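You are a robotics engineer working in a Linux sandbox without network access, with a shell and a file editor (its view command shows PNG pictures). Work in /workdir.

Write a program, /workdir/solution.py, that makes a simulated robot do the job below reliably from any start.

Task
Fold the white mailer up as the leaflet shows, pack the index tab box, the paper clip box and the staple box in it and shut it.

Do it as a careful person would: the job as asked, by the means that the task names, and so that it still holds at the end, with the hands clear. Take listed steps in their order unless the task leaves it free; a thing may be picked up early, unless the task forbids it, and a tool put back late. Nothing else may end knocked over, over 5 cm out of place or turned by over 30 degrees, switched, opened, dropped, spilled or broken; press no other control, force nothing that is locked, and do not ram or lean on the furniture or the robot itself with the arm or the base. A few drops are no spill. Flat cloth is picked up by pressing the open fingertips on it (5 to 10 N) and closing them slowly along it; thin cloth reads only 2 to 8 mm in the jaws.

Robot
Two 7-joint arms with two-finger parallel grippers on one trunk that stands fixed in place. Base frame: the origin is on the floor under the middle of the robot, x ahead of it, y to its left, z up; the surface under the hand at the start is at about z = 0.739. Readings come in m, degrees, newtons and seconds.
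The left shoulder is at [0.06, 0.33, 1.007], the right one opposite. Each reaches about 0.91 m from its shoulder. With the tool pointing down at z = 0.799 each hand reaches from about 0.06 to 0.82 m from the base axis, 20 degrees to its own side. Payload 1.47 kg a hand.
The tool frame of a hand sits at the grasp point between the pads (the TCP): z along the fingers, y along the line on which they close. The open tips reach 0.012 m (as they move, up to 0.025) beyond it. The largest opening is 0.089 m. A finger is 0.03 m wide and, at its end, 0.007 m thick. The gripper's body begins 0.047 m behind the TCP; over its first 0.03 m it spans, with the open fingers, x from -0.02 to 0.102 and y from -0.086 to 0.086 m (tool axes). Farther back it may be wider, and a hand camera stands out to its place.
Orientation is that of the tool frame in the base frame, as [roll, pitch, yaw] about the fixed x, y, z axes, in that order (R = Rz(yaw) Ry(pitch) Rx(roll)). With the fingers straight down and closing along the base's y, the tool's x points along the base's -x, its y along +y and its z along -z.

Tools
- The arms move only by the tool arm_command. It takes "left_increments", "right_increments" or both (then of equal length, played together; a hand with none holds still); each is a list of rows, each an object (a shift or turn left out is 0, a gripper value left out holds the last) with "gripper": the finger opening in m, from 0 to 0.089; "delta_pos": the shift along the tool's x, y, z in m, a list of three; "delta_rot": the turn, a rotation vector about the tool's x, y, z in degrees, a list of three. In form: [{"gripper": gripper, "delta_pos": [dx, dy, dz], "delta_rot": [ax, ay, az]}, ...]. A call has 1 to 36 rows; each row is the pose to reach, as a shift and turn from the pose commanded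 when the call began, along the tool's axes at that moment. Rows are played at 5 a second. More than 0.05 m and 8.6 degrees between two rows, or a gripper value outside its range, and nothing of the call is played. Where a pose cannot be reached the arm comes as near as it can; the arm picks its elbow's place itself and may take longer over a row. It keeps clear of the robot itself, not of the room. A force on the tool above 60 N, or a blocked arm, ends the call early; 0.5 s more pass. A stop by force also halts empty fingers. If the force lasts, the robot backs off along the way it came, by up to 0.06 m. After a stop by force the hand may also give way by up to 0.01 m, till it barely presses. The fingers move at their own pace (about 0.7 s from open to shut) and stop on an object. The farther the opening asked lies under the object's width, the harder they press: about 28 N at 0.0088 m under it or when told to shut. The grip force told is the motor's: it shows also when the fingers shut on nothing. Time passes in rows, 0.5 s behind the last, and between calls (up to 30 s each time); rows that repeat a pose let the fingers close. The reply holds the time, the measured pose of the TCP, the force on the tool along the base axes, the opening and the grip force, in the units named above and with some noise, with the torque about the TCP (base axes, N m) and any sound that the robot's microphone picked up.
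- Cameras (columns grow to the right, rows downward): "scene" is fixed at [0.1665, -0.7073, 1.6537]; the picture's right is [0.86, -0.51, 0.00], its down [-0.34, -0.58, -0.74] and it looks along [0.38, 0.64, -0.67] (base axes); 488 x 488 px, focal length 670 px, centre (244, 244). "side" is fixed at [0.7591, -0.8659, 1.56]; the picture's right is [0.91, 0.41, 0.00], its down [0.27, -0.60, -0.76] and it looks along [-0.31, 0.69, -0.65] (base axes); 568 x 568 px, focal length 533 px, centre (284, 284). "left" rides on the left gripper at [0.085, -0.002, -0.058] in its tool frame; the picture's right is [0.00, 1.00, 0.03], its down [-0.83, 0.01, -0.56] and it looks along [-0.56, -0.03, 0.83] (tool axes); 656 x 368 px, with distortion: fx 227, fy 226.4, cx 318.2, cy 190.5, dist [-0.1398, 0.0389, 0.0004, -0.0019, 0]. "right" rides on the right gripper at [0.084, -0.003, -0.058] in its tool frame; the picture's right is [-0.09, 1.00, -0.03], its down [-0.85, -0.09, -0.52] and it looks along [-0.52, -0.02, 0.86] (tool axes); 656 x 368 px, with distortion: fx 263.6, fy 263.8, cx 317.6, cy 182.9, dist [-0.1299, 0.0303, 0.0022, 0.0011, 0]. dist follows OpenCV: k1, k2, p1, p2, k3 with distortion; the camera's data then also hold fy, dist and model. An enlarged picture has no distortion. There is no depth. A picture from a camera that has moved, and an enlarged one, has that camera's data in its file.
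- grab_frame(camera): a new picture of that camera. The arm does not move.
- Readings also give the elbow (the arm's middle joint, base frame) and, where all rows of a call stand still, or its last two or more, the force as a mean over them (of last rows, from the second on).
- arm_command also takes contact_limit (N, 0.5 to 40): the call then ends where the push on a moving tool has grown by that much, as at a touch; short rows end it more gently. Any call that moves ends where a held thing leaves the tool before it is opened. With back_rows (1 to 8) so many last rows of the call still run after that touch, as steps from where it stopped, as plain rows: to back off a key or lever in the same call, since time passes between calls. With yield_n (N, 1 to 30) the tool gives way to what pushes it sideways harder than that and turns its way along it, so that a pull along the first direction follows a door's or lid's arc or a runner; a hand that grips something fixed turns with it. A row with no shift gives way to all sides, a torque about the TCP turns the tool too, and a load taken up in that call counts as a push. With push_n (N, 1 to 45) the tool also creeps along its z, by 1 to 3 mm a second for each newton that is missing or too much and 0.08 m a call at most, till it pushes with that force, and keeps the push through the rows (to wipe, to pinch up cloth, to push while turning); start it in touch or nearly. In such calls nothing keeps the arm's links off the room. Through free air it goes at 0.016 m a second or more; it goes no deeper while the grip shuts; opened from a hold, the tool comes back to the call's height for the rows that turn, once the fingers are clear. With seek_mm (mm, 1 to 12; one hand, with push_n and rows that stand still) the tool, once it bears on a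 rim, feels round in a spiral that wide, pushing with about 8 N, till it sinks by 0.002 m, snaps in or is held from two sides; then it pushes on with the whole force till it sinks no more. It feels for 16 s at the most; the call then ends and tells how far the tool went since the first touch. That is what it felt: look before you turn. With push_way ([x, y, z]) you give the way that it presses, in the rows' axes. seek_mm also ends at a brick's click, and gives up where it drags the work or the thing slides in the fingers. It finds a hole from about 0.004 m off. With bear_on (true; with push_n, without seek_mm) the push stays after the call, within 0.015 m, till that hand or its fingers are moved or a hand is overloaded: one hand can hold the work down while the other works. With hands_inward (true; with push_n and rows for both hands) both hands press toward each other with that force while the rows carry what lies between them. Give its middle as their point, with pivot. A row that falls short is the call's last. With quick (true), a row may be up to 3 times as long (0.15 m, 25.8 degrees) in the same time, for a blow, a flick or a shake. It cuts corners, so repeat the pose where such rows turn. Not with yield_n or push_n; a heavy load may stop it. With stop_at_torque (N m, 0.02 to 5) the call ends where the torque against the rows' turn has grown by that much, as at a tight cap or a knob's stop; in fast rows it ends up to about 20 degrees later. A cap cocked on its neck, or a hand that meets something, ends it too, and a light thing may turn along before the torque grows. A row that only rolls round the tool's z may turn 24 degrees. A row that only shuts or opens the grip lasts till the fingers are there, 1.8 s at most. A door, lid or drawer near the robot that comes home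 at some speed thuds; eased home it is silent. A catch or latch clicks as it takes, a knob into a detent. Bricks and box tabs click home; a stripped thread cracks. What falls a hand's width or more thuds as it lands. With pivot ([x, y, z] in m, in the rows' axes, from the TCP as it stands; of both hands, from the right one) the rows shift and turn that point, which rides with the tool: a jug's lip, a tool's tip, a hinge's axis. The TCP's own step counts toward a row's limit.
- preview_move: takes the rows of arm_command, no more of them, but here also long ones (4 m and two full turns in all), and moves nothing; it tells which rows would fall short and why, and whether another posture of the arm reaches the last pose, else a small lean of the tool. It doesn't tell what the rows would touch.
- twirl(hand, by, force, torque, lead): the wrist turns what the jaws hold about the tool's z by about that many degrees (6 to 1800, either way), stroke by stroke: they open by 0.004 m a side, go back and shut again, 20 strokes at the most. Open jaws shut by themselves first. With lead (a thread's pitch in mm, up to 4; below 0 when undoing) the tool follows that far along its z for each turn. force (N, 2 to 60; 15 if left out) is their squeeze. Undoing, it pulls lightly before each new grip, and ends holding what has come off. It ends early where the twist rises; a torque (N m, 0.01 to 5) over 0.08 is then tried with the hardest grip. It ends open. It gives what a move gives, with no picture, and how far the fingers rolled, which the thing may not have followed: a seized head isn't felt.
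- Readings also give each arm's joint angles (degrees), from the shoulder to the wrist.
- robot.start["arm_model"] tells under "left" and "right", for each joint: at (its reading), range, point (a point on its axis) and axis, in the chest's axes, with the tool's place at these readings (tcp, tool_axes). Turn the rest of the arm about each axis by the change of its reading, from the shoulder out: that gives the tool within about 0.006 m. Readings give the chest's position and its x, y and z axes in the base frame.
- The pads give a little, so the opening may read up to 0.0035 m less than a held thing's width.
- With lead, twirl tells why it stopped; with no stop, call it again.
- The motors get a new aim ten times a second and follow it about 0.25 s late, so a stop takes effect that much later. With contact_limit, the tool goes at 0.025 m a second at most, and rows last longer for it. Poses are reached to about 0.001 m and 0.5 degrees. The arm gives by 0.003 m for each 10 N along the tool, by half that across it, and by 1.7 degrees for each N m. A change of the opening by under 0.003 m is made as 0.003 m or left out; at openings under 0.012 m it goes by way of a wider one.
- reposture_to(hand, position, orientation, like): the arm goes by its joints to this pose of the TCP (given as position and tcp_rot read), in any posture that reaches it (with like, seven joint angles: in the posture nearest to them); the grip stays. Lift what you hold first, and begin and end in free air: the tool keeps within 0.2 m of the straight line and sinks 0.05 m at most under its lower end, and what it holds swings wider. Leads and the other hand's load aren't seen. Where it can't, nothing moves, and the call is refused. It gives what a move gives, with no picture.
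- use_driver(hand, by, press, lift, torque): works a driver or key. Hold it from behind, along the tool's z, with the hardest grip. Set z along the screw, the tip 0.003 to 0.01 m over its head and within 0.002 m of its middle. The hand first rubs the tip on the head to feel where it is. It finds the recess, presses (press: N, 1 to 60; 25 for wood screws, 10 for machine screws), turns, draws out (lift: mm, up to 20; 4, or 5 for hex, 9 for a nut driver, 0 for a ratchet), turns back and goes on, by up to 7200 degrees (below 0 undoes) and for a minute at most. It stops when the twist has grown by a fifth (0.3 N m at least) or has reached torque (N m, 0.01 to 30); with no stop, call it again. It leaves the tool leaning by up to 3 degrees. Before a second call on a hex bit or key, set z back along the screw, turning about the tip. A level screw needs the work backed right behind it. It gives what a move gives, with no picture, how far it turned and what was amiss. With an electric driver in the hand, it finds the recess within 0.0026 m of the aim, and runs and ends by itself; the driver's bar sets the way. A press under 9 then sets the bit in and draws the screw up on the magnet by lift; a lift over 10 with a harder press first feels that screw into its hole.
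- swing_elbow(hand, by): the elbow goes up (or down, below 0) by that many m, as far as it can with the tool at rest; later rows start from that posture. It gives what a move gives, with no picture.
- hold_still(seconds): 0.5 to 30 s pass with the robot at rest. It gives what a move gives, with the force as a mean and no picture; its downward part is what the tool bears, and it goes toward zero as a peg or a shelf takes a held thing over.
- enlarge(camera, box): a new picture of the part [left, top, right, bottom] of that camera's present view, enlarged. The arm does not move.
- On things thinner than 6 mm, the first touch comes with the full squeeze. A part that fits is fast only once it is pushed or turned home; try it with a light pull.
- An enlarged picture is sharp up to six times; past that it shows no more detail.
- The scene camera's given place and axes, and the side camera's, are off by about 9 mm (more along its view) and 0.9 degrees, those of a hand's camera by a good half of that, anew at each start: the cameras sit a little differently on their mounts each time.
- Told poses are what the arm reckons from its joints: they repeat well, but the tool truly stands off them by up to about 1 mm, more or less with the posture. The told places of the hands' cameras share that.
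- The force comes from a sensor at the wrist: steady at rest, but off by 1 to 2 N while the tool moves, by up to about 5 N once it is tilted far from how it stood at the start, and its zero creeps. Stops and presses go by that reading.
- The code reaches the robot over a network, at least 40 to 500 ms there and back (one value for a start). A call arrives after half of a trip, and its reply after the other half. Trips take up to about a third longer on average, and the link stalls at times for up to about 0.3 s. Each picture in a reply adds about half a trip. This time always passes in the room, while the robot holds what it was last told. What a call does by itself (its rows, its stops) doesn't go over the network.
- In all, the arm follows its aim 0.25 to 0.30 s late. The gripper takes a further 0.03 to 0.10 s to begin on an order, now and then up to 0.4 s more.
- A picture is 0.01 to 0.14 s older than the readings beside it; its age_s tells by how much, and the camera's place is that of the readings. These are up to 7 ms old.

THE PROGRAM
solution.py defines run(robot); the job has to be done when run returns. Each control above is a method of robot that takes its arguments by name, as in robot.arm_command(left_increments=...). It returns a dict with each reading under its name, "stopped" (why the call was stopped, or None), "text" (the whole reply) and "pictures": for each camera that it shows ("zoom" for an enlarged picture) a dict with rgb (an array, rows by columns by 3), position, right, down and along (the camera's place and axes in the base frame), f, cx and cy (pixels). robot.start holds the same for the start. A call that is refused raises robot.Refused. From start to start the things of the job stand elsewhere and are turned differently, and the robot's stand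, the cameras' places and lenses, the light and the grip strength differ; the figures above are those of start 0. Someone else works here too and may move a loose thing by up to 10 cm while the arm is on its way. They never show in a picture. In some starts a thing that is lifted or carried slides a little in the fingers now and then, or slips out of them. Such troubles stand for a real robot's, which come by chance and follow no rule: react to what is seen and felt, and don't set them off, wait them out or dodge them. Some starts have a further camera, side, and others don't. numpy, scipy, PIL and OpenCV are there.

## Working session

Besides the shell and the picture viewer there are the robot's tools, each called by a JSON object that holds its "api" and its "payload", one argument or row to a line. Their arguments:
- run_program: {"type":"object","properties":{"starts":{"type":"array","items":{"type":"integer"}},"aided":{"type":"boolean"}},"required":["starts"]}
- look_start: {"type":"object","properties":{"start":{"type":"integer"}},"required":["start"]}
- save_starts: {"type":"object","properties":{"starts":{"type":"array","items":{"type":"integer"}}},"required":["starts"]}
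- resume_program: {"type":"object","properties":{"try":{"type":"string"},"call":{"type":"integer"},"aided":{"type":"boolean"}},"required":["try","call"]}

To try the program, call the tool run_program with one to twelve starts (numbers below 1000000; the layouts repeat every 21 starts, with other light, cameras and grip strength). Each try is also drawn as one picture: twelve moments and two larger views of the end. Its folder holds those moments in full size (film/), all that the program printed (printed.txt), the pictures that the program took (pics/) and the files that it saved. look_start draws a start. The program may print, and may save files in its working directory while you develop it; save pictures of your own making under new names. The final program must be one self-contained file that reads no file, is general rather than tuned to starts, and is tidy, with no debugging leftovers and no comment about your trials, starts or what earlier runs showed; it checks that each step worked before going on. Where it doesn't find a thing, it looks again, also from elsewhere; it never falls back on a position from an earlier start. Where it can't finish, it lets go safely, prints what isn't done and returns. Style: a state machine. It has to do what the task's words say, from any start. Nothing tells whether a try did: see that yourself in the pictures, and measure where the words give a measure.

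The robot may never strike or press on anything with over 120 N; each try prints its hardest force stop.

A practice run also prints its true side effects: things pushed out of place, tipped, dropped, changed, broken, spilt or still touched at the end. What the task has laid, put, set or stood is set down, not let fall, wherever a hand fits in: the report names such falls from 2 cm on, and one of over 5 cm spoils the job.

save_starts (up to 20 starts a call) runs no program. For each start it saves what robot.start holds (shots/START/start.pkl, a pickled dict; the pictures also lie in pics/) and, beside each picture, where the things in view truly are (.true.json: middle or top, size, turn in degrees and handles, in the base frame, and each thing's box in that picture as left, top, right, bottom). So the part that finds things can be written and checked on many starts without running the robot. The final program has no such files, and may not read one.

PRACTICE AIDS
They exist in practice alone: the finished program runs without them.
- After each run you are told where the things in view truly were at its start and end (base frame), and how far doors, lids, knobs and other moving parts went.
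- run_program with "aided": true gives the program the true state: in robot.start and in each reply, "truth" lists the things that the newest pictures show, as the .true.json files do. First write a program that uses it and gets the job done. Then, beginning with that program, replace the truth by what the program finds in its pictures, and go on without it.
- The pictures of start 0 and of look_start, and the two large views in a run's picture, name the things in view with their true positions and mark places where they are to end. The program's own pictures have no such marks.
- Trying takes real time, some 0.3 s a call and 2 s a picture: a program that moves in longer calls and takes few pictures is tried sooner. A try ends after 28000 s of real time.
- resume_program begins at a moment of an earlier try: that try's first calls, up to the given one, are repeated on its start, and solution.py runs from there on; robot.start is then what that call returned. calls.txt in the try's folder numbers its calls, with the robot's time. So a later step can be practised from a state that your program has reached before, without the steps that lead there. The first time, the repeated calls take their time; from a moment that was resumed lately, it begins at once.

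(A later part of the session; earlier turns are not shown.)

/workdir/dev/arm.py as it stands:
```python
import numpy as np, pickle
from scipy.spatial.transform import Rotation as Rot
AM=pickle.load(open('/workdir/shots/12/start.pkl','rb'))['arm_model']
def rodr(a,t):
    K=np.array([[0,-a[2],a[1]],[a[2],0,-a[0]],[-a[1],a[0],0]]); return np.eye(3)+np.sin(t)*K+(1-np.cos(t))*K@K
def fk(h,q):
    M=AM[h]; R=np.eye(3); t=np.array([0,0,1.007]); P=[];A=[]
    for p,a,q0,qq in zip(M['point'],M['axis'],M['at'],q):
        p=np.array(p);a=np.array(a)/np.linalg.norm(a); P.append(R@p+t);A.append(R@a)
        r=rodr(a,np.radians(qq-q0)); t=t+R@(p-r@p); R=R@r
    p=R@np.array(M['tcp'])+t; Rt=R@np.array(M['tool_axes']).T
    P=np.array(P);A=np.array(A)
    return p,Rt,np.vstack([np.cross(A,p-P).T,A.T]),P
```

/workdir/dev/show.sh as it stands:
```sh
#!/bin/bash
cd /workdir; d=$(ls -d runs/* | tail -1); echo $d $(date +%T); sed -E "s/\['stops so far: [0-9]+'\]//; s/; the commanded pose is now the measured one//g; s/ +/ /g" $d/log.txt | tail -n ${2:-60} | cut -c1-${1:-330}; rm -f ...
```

```bash
cd /workdir && dev/show.sh 170
```

```text
runs/024_start16 17:08:53
#2 t=71.8 R(-151.2 -90.0 24.4) e(-0.2 -1.1 -0.6) F(-0.6 1.3 -0.2) | bw=61 fw=69 lfe=-1 l=15 rfe=-1 rwt=1
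#3 t=74.9 R(-64.4 -30.9 19.5) e(0.1 -0.6 0.6) F(-1.0 1.0 0.3) | bw=61 fw=67 lfe=143 l=15 rfe=-1
#4 t=76.6 R(-140.4 0.2 50.9) e(-0.2 -0.4 0.8) F(-0.4 1.5 -0.1) | bw=61 fw=63 lfe=73 l=15 rfe=-1
#5 t=78.9 R(-150.8 90.0 24.9) e(0.0 -0.8 -0.2) F(-0.7 1.4 -0.1) | bw=61 fw=63 l=15 rfe=-1
#6 t=82.8 R(-64.2 30.1 19.0) e(0.6 -0.3 0.2) F(-0.3 1.0 0.5) | bw=63 fw=63 lbe=140 lfe=73 l=14 rfe=-1
#7 t=84.6 R(-139.3 0.2 50.1) e(-0.2 0.8 0.2) F(-0.7 1.3 -0.1) | bw=59 fw=63 lbe=74 lfe=73 l=14 rfe=-1
#8 t=85.5 R(-135.2 -0.5 30.4) e(0.5 -0.1 0.4) F(-0.6 1.2 -0.2) | bw=59 fw=63 lbe=74 lfe=73 l=14 rfe=-1
#9 t=86.8 R(-135.0 0.8 14.2) e(-0.7 -0.0 0.3) F(-2.5 0.2 2.1) | bw=59 fw=63 lbe=74 lfe=73 l=14 rfe=-1
#10 t=88.7 R(-134.9 0.8 13.7) e(-0.8 -0.0 -0.3) F(-3.1 0.3 21.3) | bw=59 fw=63 lbe=74 lfe=73 l=14 rfe=-1
#11 t=90.0 L(19.7 22.2 31.3) e(-7.2 3.2 -21.0) F(-0.2 0.3 -0.1) | bw=59 fw=63 lbe=74 lfe=73 l=14
#12 t=92.5 L(179.4 -1.4 80.3) e(1.4 -0.6 0.2) F(-0.1 0.2 0.0) | lbe=74 lfe=73 rfe=-1 rwt=1
#13 t=96.9 L(150.7 -89.6 24.5) e(-0.3 0.6 -0.4) F(0.0 0.4 0.0) | lbe=74 lfe=73 rfe=-1 rwt=1
#14 t=100.0 L(63.4 -30.2 18.5) e(-0.7 -0.4 -0.4) F(-0.2 0.8 0.2) | fw=69 lbe=74 lfe=73 rfe=144 rwt=1
#15 t=101.7 L(140.2 0.9 50.1) e(-0.9 0.2 0.0) F(0.3 0.2 -0.1) | lbe=74 lfe=73 rfe=73 rwt=1
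#16 t=103.2 L(150.4 90.2 24.8) e(-0.2 0.5 -0.3) F(-0.1 0.3 0.1) | lbe=74 lfe=73 rwt=1
#17 t=106.3 L(63.5 31.4 18.1) e(-0.4 -0.4 -0.7) F(0.4 1.0 0.4) | bw=63 lbe=74 lfe=73 rbe=145 rfe=73 rlw=1 rwt=1
#18 t=108.0 L(139.7 0.4 49.6) e(-0.3 -0.4 -0.3) F(0.3 0.4 -0.1) | lbe=74 lfe=73 rbe=74 rfe=73 rlw=1 rwt=1
 pic 0 lbe=74 lfe=73 rbe=74 rfe=73 rlw=1 rwt=1
#21 t=112.6 L(97.8 -14.8 89.3) e(-0.2 -0.3 -0.7) F(0.2 0.5 -0.2) o39.9 | fw=64 lbe=74 lfe=73 rbe=74 rfe=73 rlw=1 rwt=1
#22 t=114.1 L(97.0 3.3 25.0) e(-0.4 -0.9 -0.0) F(0.2 0.2 0.0) o39.9 | lbe=74 lfe=73 rbe=74 rfe=73 rlw=1 rwt=1
#23 t=115.4 L(92.7 1.9 25.6) e(1.1 1.1 0.9) F(2.2 1.9 0.9) o3.2 | fw=64 lbe=74 lfe=73 rbe=88 rfe=73 rwt=1
#24 t=116.9 L(90.8 -5.0 14.3) e(7.7 -0.3 10.6) F(7.7 0.7 12.3) o2.7 | fw=64 lbe=74 lfe=73 rbe=90 rfe=71 rlw=1 rwt=1
#25 t=118.8 L(91.2 -1.1 5.1) e(3.8 0.2 1.4) F(4.7 1.3 18.6) o2.7 | fw=62 lbe=74 lfe=73 rbe=90 rfe=66 rlw=1 rwt=1
 pic 1 fw=62 lbe=74 lfe=73 rbe=90 rfe=66 rlw=1 rwt=1
#29 t=120.8 R(-133.5 1.9 43.1) e(-1.3 -1.9 -10.4) F(-0.6 1.1 -0.3) | fw=62 lbe=74 lfe=73 rbe=90 rfe=66 rwt=1
#30 t=125.9 R(-51.1 -44.3 155.9) e(-0.7 -1.1 0.9) F(0.0 0.1 0.2) | bw=86 fw=62 l=14 rbe=90 rfe=66 rlw=1 rwt=1 tf=1
#31 t=128.0 R(-50.2 108.5 125.7) e(1.3 -0.3 0.7) F(3.5 0.8 0.4) | bw=86 fw=62 l=-42 rbe=90 rfe=66 rlw=1 rwt=1
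#32 t=130.9 R(-197.6 -20.1 119.9) e(0.1 2.4 -0.1) F(0.2 0.1 0.1) | bw=86 fw=62 lfe=73 rbe=90 rfe=66 rlw=1 rwt=1
 pic 3 bw=86 fw=62 lfe=73 rbe=90 rfe=66 rlw=1 rwt=1
```

View /tmp/m.png

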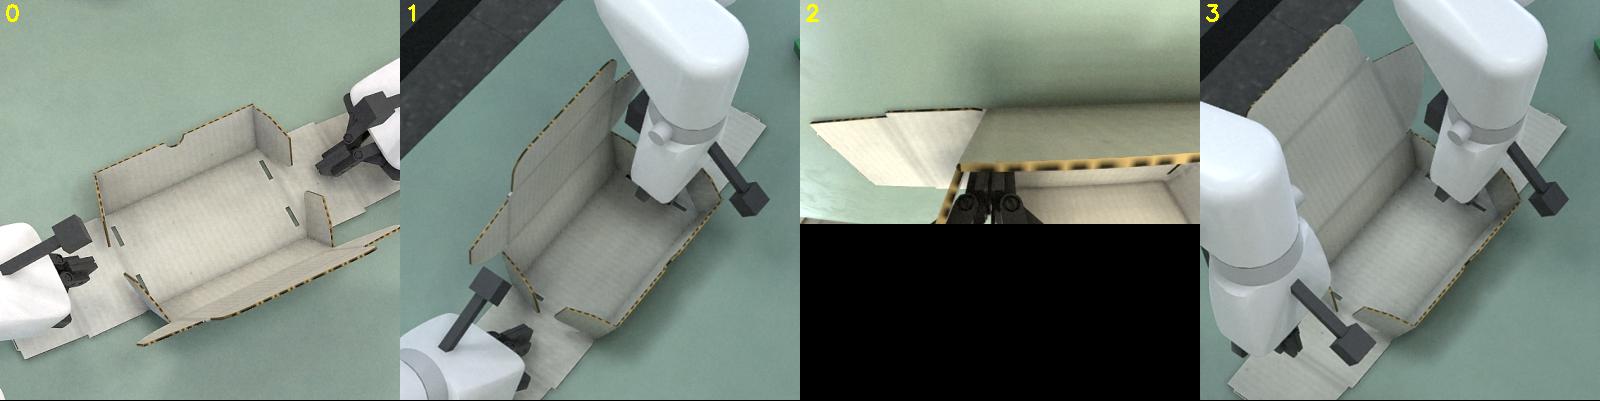

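```bash
cd /workdir; wc -l dev/*.py; cat dev/lib.py
```

```text
   13 dev/arm.py
   23 dev/geo.py
  126 dev/lib.py
   63 dev/s1_base.py
   65 dev/s2_walls.py
   28 dev/s3_side.py
  318 total
import numpy as np, cv2, pickle, os, time
from scipy.spatial.transform import Rotation as Rot, Slerp
H=('left','right')
def rot(ax,d): return Rot.from_euler(ax,d,degrees=True).as_matrix()
def rv(v,d): v=np.array(v,float); return Rot.from_rotvec(v/np.linalg.norm(v)*np.radians(d)).as_matrix()
def unit(v): v=np.array(v,float); return v/np.linalg.norm(v)
def frame(z,x):
    z=unit(z); x=np.array(x,float); x=unit(x-z*(x@z)); return np.column_stack([x,np.cross(z,x),z])
DOWN=frame([0,0,-1],[-1,0,0])
def tipz(g):
    y=0.035465-(0.0889-g)/2
    return 0.012+np.sqrt(0.055**2-y*y)-0.042039
SH={'left':np.array([0.06,0.33,1.007]),'right':np.array([0.06,-0.33,1.007])}
def split(h,p,R):
    z=R[:,2]; ax=np.cross([0,0,-1],z); n=np.linalg.norm(ax); w=ax/max(n,1e-9)*np.arctan2(n,-z[2])
    x=Rot.from_rotvec(-w).apply(R[:,0]); d=p-0.2*z-SH[h]; a=np.degrees(np.arctan2(d[1],d[0]))
    az=(np.degrees(np.arctan2(x[1],x[0]))-a+180)%360-180+a
    return np.array([np.degrees(w[0]),np.degrees(w[1]),az])
def join(v): return Rot.from_rotvec([v[0],v[1],0],degrees=True).as_matrix()@rot('z',v[2]+180)@DOWN
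def fmt(v): return ' '.join('%.1f'%x for x in v)
class Bot:
    def __init__(s,robot):
        s.r=robot; s.last=robot.start; s.cmd={}; s.g={}
        for h in H: s.sync(h); s.g[h]=float(np.clip(s.last[h+'_opening'],0,0.089)); s.g[h]=0. if s.g[h]<0.004 else s.g[h]
        s.T={}; s.note(s.last); s.n=0; s.shots=[]; s.rec=[]; s.f=open('log.txt','w')
    def log(s,*a): print(*a,file=s.f,flush=True)
    def note(s,r):
        s.seen=[]
        for t in r.get('truth',[]): k=t['name'].replace('white mailer ',''); s.T[k]=t; s.seen.append(k)
    def meas(s,h): return np.array(s.last[h+'_position']),Rot.from_euler('xyz',s.last[h+'_tcp_rot'],degrees=True).as_matrix()
    def sync(s,h): s.cmd[h]=s.meas(h)
    def F(s,h): return np.array(s.last[h+'_ft_force'])
    def ang(s): return ' '.join('%s=%.0f'%(''.join(w[0] for w in k.split()),s.T[k]['now']) for k in sorted(s.seen) if abs(s.T[k].get('now',0))>0.6)
    def rows(s,h,path):
        p0,R0=s.cmd[h]
        return [dict(delta_pos=(R0.T@(p-p0)).tolist(),delta_rot=Rot.from_matrix(R0.T@R).as_rotvec(degrees=True).tolist(),gripper=float(g)) for p,R,g in path]
    def play(s,paths,**kw):
        n=max(len(p) for p in paths.values())
        paths={h:p+[p[-1]]*(n-len(p)) for h,p in paths.items()}
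        for i in range(0,n,36):
            r=s.r.arm_command(**{h+'_increments':s.rows(h,p[i:i+36]) for h,p in paths.items()},**kw)
            s.last=r; s.note(r); s.n+=1
            extra=[l for l in r['text'].split('\n') if not l.startswith(('left_','right_','chest','time','left joints','right joints','stops so far'))]
            extra=' '.join(extra)
            for u,v in(('the force on the tool changed by as much as was asked','TOUCH'),("; the commanded pose now lies on the row's line, as far along as the tool got",''),('hand out of reach, approached as far as the arm can','SHORT'),(' (1 is at the shoulder)','')): extra=extra.replace(u,v)
            msg=''
            for h,p in paths.items():
                q=p[i:i+36][-1]; s.cmd[h]=(q[0],q[1]); s.g[h]=q[2]
                m=s.meas(h); e=m[0]-q[0]; s.rec.append(dict(h=h,cmd=q,meas=m,F=r[h+'_ft_force'],M=r[h+'_wrist_torque'],q=r[h+'_joint angles'],kw=kw,n=s.n,stopped=r['stopped']))
                msg+=' %s(%s) e(%s) F(%s)'%(h[0].upper(),fmt(s.m.tip(h)*1000 if hasattr(s,'m') else m[0]*1000),fmt(e*1000),fmt(r[h+'_ft_force']))+(' o%.1f'%(r[h+'_opening']*1000) if r[h+'_opening']>0.0005 else '')
                if r['stopped'] or 'push_n' in kw or 'yield_n' in kw or np.linalg.norm(e)>0.025: s.sync(h)
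            s.log('#%d t=%.1f'%(s.n,r['time']),msg,extra,'|',s.ang())
            if r['stopped']: break
        return r
    def line(s,h,a,b,step=0.03,turn=7):
        A,B=split(h,a[0],a[1]),split(h,b[0],b[1])
        n=int(max(np.linalg.norm(b[0]-a[0])/step,np.linalg.norm(B-A)/turn))+1
        while True:
            out=[(a[0]+(b[0]-a[0])*t,join(A+(B-A)*t),b[2]) for t in np.arange(0,n+1)/n]
            if max(Rot.from_matrix(p[1].T@q[1]).magnitude() for p,q in zip(out,out[1:]))*57.3<8.3: return out[1:]
            n+=1
    def path(s,h,pts,step=0.03,turn=7):
        a=(*s.cmd[h],s.g[h]); out=[]
        for q in pts:
            q=tuple(q)+(None,)*(3-len(q))
            b=(a[0] if q[0] is None else np.array(q[0],float),a[1] if q[1] is None else q[1],a[2] if q[2] is None else q[2])
            out+=s.line(h,a,b,step,turn); a=b
        return out
    def go(s,h,*pts,step=0.03,turn=7,**kw): return s.play({h:s.path(h,pts,step,turn)},**kw)
    def go2(s,L,R,step=0.03,turn=7,**kw): return s.play({'left':s.path('left',L,step,turn),'right':s.path('right',R,step,turn)},**kw)
    def pic(s,cam,keep=True):
        r=s.r.grab_frame(camera=cam); s.note(r); s.n+=1; p=r['pictures'][cam]
        if keep: s.shots.append(p['rgb'])
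        return p
    def zoom(s,cam,box,keep=True):
        r=s.r.enlarge(camera=cam,box=[int(v) for v in box]); s.note(r); s.n+=1; p=r['pictures']['zoom']
        if keep: s.shots.append(p['rgb'])
        return p
    def look(s,cam,P,size=0.3):
        c=s.r.start['pictures'].get(cam) if cam in s.r.start.get('pictures',{}) else None
        if c is None:
            if not hasattr(s,'cams'): s.cams={}
            if cam not in s.cams: s.cams[cam]=s.pic(cam,False)
            c=s.cams[cam]
        d=np.array(P)-c['position']; z=d@c['along']; u=c['cx']+c['f']*(d@c['right'])/z; v=c['cy']+c['f']*(d@c['down'])/z; w=c['f']*size/2/z
        n=c['rgb'].shape[0]; u=np.clip(u,w,n-w); v=np.clip(v,w,n-w)
        p=s.zoom(cam,[u-w,v-w,u+w,v+w]); s.log('  pic',len(s.shots)-1,s.ang()); return p
    def sheet(s,name='sheet.png',w=400,cols=4):
        if not s.shots: return
        ims=[]
        for i,a in enumerate(s.shots):
            k=w/max(a.shape[:2]); b=np.zeros((max(int(x.shape[0]*w/max(x.shape[:2]))+1 for x in s.shots),w,3),np.uint8); a=cv2.resize(a,None,fx=k,fy=k,interpolation=cv2.INTER_AREA)[:w,:w]
            a=(255*np.clip(a/np.percentile(a,99.5),0,1)**0.8).astype(np.uint8)
            b[:a.shape[0],:a.shape[1]]=a; cv2.putText(b,str(i),(5,20),0,0.7,(255,255,0),2); ims.append(b)
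        cols=min(cols,len(ims))
        while len(ims)%cols: ims.append(ims[0]*0)
        cv2.imwrite(name,np.vstack([np.hstack(ims[i:i+cols]) for i in range(0,len(ims),cols)])[:,:,::-1])
class Box:
    """Mailer frame helper; z=0 is the desk top."""
    def __init__(s,b,z=None):
        s.b=b; b.m=s; t=b.T['white mailer']; s.o=np.array(t['centre'][:2]+[t['foot_top_z'][0] if z is None else z]); s.R=rot('z',t['yaw'])
    def P(s,tip,R,g=0,off=(0,0,0)):
        Rw=s.R@R
        return (s.o+s.R@np.array(tip,float)-Rw@(np.array(off)+[0,0,tipz(g)]),Rw,g)
    def tip(s,h,off=(0,0,0)):
        p,R=s.b.meas(h); return s.R.T@(p+R@(np.array(off)+[0,0,tipz(s.b.last[h+'_opening'])])-s.o)
    def way(s,h,d): return (s.b.cmd[h][1].T@s.R@unit(d)).tolist()
def S(a): return np.sin(np.radians(a))
def C(a): return np.cos(np.radians(a))
def ori(az,lean=0,to=0):
    """Camera side towards azimuth az; the wrist leans by lean degrees towards azimuth to."""
    return rv([-S(to),C(to),0],lean)@rot('z',az+180)@DOWN
def run(robot):
    b=Bot(robot)
    try: ex(b)
    finally: b.sheet(); pickle.dump(b.rec,open('rec.pkl','wb'))
import sys; sys.path.insert(0,'/workdir/dev')
from arm import fk
KJ=np.array([1800,1500,900,900,1000,900,800.])
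def give(b,h,F):
    """Command offset that makes the hand exert F (base axes)."""
    J=fk(h,b.last[h+'_joint angles'])[2][:3]
    return (J/KJ)@J.T@F+0.00026*np.array(F)
def hold(b,m,h,xy,R,g=0,N=20):
    b.go(h,m.P([*xy,0.025],R,g)); b.go(h,m.P([*xy,-0.01],R,g),contact_limit=3)
    p=b.cmd[h][0]; b.go(h,(p+give(b,h,[0,0,-N])-[0,0,0.001],),step=0.005)
```

```bash
cd /workdir; cat dev/s1_base.py dev/s2_walls.py dev/s3_side.py; cat dev/mk.sh dev/show.sh; ls runs
```

```text
import sys; sys.path.insert(0,'/workdir/dev')
from arm import fk
HAND={1:'left',-1:'right'}
UP=np.array([0,0,1.])
def mir(s,R): return R if s>0 else np.diag([-1,1,1.])@R@np.diag([1,-1,1.])
def wrap(a): return (a+180)%360-180
def ik(h,p,R):
    sg=1 if h=='right' else -1
    d=p-0.25*R[:,2]-SH[h]; a=np.degrees(np.arctan2(d[1],d[0])); best=None
    for q7 in(0,120,-120):
        q=np.array([sg*a,15,0,110,0,60,q7],float)
        for i in range(80):
            p1,R1,J,_=fk(h,q); e=np.r_[p-p1,Rot.from_matrix(R@R1.T).as_rotvec()]
            J=J.copy(); J[:,2]=0
            dq=J.T@np.linalg.solve(J@J.T+1e-4*np.eye(6),e); q+=np.degrees(dq)*min(1,0.3/max(abs(dq).max(),1e-9))
            if np.linalg.norm(e)<1e-4: break
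        q[6]=(q[6]+180)%360-180
        c=np.linalg.norm(e)*1e4+abs(q[4])
        if best is None or c<best[0]: best=(c,q)
    return best[1]
def jump(b,h,pose):
    q=ik(h,pose[0],pose[1])
    r=b.r.reposture_to(hand=h,position=[float(v) for v in pose[0]],orientation=Rot.from_matrix(pose[1]).as_euler('xyz',degrees=True).tolist(),like=q.tolist())
    b.last=r; b.note(r); b.n+=1; b.sync(h); b.log('#%d t=%.1f jump'%(b.n,r['time']),h,fmt((b.meas(h)[0]-pose[0])*1000),np.round(r[h+'_joint angles']),r['stopped'] or '')
def fly(b,**paths):
    b.play({h:b.path(h,p,0.045,8) for h,p in paths.items()})
    for h in paths: b.sync(h)
def press(b,m,h,xy,R,N=30,g=0):
    w=b.cmd[h][1].T@unit(give(b,h,[0,0,-1]))
    z=0.003+0.0155*abs(R[2,0])+0.005*abs(R[2,1])
    b.go(h,m.P([*xy,z+0.002],R,g),m.P([*xy,z-0.001],R,g),step=0.012)
    b.play({h:[(*b.cmd[h],g)]*6},push_n=N,push_way=w.tolist(),bear_on=True)
def release(b,h,up=0.03):
    p=b.cmd[h][0]+give(b,h,b.F(h))
    b.go(h,(p,),(p+[0,0,up],)); b.sync(h)
def cage(b,m,goal):
    yaw=np.degrees(np.arctan2(m.R[1,0],m.R[0,0])); turn=wrap(goal[2]-yaw)
    if turn>150: turn-=360
    opts=[]
    for sx in(1,-1):
        for sy in(1,-1):
            dev=wrap(yaw+np.degrees(np.arctan2(sy*0.066,sx*0.152))-90)
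            if abs(dev)<72: t=np.clip(dev+turn,-72,72)-dev; opts.append((abs(turn-t)+0.01*max(abs(dev),abs(dev+t)),sx,sy,t))
    _,sx,sy,t=min(opts)
    o0=m.o.copy(); o1=np.array([goal[0],goal[1],m.o[2]]); spec={}
    for h,k in(('left',1),('right',-1)):
        c=np.array([k*sx,k*sy,0.]); d=(o0+o1)/2+rot('z',yaw+t/2)@(c*[0.15,0.065,0])-SH[h]
        az=-45*sx*sy; az+=180*round((np.degrees(np.arctan2(d[1],d[0]))-yaw-t/2-az)/180)
        spec[h]=(c*np.array([0.153,0.067,0]),c*0.008,edge_pose(m,ori(az,6,np.degrees(np.arctan2(c[1],c[0]))),c,0.06))
    fly(b,**{h:[P(p+e+UP*0.1),P(p+e+UP*0.02)] for h,(p,e,P) in spec.items()})
    pts={h:[P(p+e+UP*0.004),P(p+e),P(p)] for h,(p,e,P) in spec.items()}
    n=int(max(abs(t)/5,np.linalg.norm(o1-o0)/0.015))+1
    for u in np.arange(1,n+1)/n:
        m.o=o0+(o1-o0)*u; m.R=rot('z',yaw+t*u)
        for h,(p,e,P) in spec.items(): pts[h].append(P(p))
    b.go2(pts['left'],pts['right'])
    fly(b,**{h:[P(p+e/2),P(p+e+UP*0.08)] for h,(p,e,P) in spec.items()})
    b.log(b.T['white mailer']['centre'],b.T['white mailer']['yaw'],'wanted',yaw+t)
    return abs(turn-t)<3
def edge_pose(m,R,d,g):
    """Poses of the outer finger's pad edge; d points from the hinge to the free edge."""
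    off=(0,g/2*np.sign(R[:,1]@d),0)
    return lambda p: m.P(p,R,g,off)
class Stroke:
    def __init__(s,b,m,h,hinge,d,L,az,N,sag=0,g=0.06,lean=5):
        s.__dict__.update(locals()); s.hinge=np.array([*hinge,0.]); s.d=np.array([*d,0.])
        s.P=edge_pose(m,ori(az,lean,np.degrees(np.arctan2(d[1],d[0]))),s.d,g)
    def at(s,u,z): return s.P(s.hinge+s.d*u+UP*z)
    def hover(s,z=0.02): return s.at(s.L+0.007,z)
    def Q(s,a,n):
        r=s.d*C(a)+UP*S(a); t=UP*C(a)-s.d*S(a); F=s.m.R@(-r*n+t*min(0.2,a*0.017)/s.L)
        p=s.P(s.hinge+r*(s.L-0.00017*n-s.sag*(a/30)**2))
        return (p[0]+give(s.b,s.h,F),p[1],s.g)
    def pry(s,top):
        b,h,N=s.b,s.h,s.N; F0=b.F(h)
        b.go(h,s.hover(0.008),s.hover(0.002),s.hover(0),s.Q(0,0),s.Q(0,N/2),s.Q(0,N))
        for i in range(2):
            f=(b.F(h)-F0)@s.m.R@s.d
            if abs(f-N)<0.2*N: break
            s.L-=np.clip((N-f)*0.00065,-0.003,0.003); b.go(h,s.Q(0,N))
        b.go(h,*[s.Q(top*u,N) for u in(.05,.12,.22,.34,.48,.64,.82,1)])
        b.go(h,s.Q(top*.85,N*.7),s.Q(top*.65,N/2),s.Q(top*.5,N/4),s.P(s.hinge+(s.L+0.01)*(s.d*C(top*.4)+UP*S(top*.4))),s.hover(0.004))
    def E(s,a,D,press=0.002):
        r=s.d*C(a)+UP*S(a)
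        return s.P(s.hinge+r*s.L-(UP+s.d*0.09 if a<85 else r)*D-s.d*press+UP*0.0015)
def back_wall(b,m,top=155):
    RH=ori(-90,45,0)
    k=Stroke(b,m,'right',(0.035,0.054),(0,1),0.229,0,6,0.004)
    fly(b,left=[m.P([0.148,-0.025,0.03],RH)],right=[k.hover(0.08),k.hover()])
    press(b,m,'left',(0.148,-0.025),RH)
    k.pry(32); D=0.012
    E=lambda a: k.E(a,D,np.interp(a,[20,45,70],[0.003,0.002,0.001]))
    b.go('right',*[E(a) for a in(3,5,8,11,15,20,26,33,41,50,*range(59,top,9),top,top)],step=0.04)
    b.go('right',*[E(a) for a in range(top-8,60,-8)],step=0.04)
    fly(b,right=[k.at(0.13,0.26)])
def front_wall(b,m,top=144):
    release(b,'left')
    RH=ori(-90,35,0)
    k=Stroke(b,m,'right',(-0.05,-0.054),(0,-1),0.065,180,12)
    fly(b,left=[m.P([0.02,0.022,0.03],RH)],right=[m.P([-0.18,0.1,0.27],ori(-45),0.06),m.P([-0.15,-0.05,0.2],ori(-135),0.06),k.hover(0.1),k.hover()])
    press(b,m,'left',(0.02,0.022),RH)
    k.pry(42); D=0.012
    b.go('right',*[k.E(a,D) for a in np.linspace(15,top,13)])
    b.go('right',*[k.E(a,D) for a in(125,110,95,80,65,55)],k.at(0.05,0.08))
def lean_ori(s,lean,to=0): return mir(s,ori(180+to,lean,to))
def ear(b,m,s,f,top=150):
    """f=+1: back ear, -1: front ear"""
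    h=HAND[s]; X=np.array([s,0,0.]); o=np.array([s*0.0905,f*0.054,0.0015]); R=lean_ori(s,50)
    def Q(e,rho=0.036,out=0.009):
        wall=np.interp(e,[0,90,150],[68,72,80]); u=np.array([0,f*C(wall),S(wall)]); n=np.array([0,-f*S(wall),C(wall)])
        p=o+u*np.interp(e,[0,90,150],[0.026,0.019,0.013])+(X*C(e)+n*S(e))*rho-(n*C(e)-X*S(e))*out
        return m.P(p,R)
    fly(b,**{h:[m.P([s*0.17,f*0.09,0.06],R),m.P([s*0.15,f*0.09,0.025],R)]})
    b.go(h,Q(0,0.036,0.022),*[Q(e) for e in np.linspace(0,top,11)])
    b.go(h,*[Q(e) for e in(135,120)],m.P([s*0.09,0,0.03],R),m.P([s*0.14,0,0.05],R))
def pinch_ears(b,m,s,y=0):
    h=HAND[s]; R=ori(-90,12,-90); P=lambda x,z,g: m.P([s*x,y+0.001,z],R,g)
    fly(b,**{h:[m.P([s*0.17,-0.02,0.1],lean_ori(s,30)),m.P([s*0.17,-0.02,0.11],R,0.04),m.P([s*0.098,-0.015,0.09],R,0.04)]})
    b.go(h,P(0.098,0.06,0.04),P(0.098,0.025,0.04)); b.sync(h)
    b.go(h,P(0.095,0.025,0.02),P(0.0915,0.025,0),P(0.0915,0.025,0))
    b.go(h,P(0.091,0.004,0),step=0.006)
    w=b.cmd[h][1].T@unit(give(b,h,[0,0,-1]))
    b.play({h:[(*b.cmd[h],0)]*6},push_n=20,push_way=w.tolist(),bear_on=True)
def lid_back(b,m,s):
    h=HAND[s]; R=ori(-90)
    fly(b,**{h:[m.P([s*0.17,-0.04,0.1],lean_ori(s,30)),m.P([s*0.15,-0.05,0.16],R),m.P([s*0.05,-0.045,0.155],R)]})
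    b.go(h,m.P([s*0.05,0.05,0.155],R),m.P([s*0.05,0.11,0.125],R))
    fly(b,**{h:[m.P([s*0.05,0.0,0.14],R),m.P([s*0.2,-0.02,0.12],R)]})
def side_up(b,m,s,top=95):
    h=HAND[s]
    k=Stroke(b,m,h,(s*0.162,-0.025),(s,0),0.070,-90,8)
    fly(b,**{h:[k.hover(0.08),k.hover()]})
    k.pry(42)
    k=Stroke(b,m,h,(s*0.093,-0.005),(s,0),0.139,-90,8)
    E=lambda a: k.E(a,0.015,0.004)
    b.go(h,*[E(a) for a in(8,12,18,26,35,45)])
    b.go(h,*[E(a) for a in np.linspace(55,top,6)])
    b.go(h,*[E(a) for a in(90,75,60,48)],k.at(0.125,0.1))
def see(b,m,s): b.look('scene',m.o+m.R@[s*0.07,0.0,0.05],0.26)
def roll_pose(m,s,al,be,lean,r=0.055,g=None,y=-0.004):
    T=np.array([0.093,0.0015])+0.0655*np.array([C(al),S(al)]); w=np.interp(be-al,[0,100,180],[10,25,80])+al
    n=np.array([S(be),-C(be)]); ey=np.array([-C(lean),S(lean)]); ez=np.array([S(lean),C(lean)])
    I=T+0.0065*np.array([C(w),S(w)])+r*np.array([C(be),S(be)])+n*(0.0015+0.005*max(0,-n@ey))
    if g is None:
        no=np.array([S(al),-C(al)]); g=max((I-T)@ey+0.0015,((T-I)@no+0.0015)/-(ey@no))
    return edge_pose(m,mir(s,ori(-90,lean,0)),np.array([-s,0,0.]),g)([s*I[0],y,I[1]])
def roll(b,m,s):
    h=HAND[s]; Q=lambda *a,**k: roll_pose(m,s,*a,**k)
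    fly(b,**{h:[m.P([s*0.21,-0.004,0.08],mir(s,ori(-90,25,0)),0)]})
    b.go(h,*[Q(a,be,l,g=0) for a,be,l in((35,55,25),(48,78,25),(62,98,25),(76,118,22),(87,135,16),(88,152,9),(88,168,2))])
    b.go(h,*[Q(88,168,2,g=g) for g in(0.02,0.04,0.06,0.08,0.08)],Q(89,176,8,g=0.08),Q(90,186,12,g=0.08)); see(b,m,s)
    b.go(h,Q(90,188,12,g=0.066),Q(90,198,10),Q(90,210,8,0.052)); see(b,m,s)
    b.go(h,Q(90,225,4,0.048),Q(90,240,0,0.044)); see(b,m,s)
    b.go(h,Q(90,255,0,0.041)); b.pic(h)
    p=Q(90,270,0,0.04); b.go(h,p,p); b.pic(h)
    b.go(h,(None,None,0.0)); see(b,m,s); b.pic(h)
#!/bin/bash
# usage: dev/mk.sh < experiment body
cat /workdir/dev/lib.py /workdir/dev/s[0-9]_*.py - > /workdir/solution.py; python3 -m py_compile /workdir/solution.py
#!/bin/bash
cd /workdir; d=$(ls -d runs/* | tail -1); echo $d $(date +%T); sed -E "s/\['stops so far: [0-9]+'\]//; s/; the commanded pose is now the measured one//g; s/ +/ /g" $d/log.txt | tail -n ${2:-60} | cut -c1-${1:-330}; rm -f /tmp/m.png; cp $d/sheet.png /tmp/m.png 2>/dev/null
002_start1
003_start1
004_start12
005_start12
006_start12
007_start12
008_start12
009_start12
010_start12
011_start12
012_start12
013_start16
014_start16
015_start16
016_start16
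017_start16
018_start16
019_start16
020_start16
021_start16
022_start16
023_start16
024_start16
```

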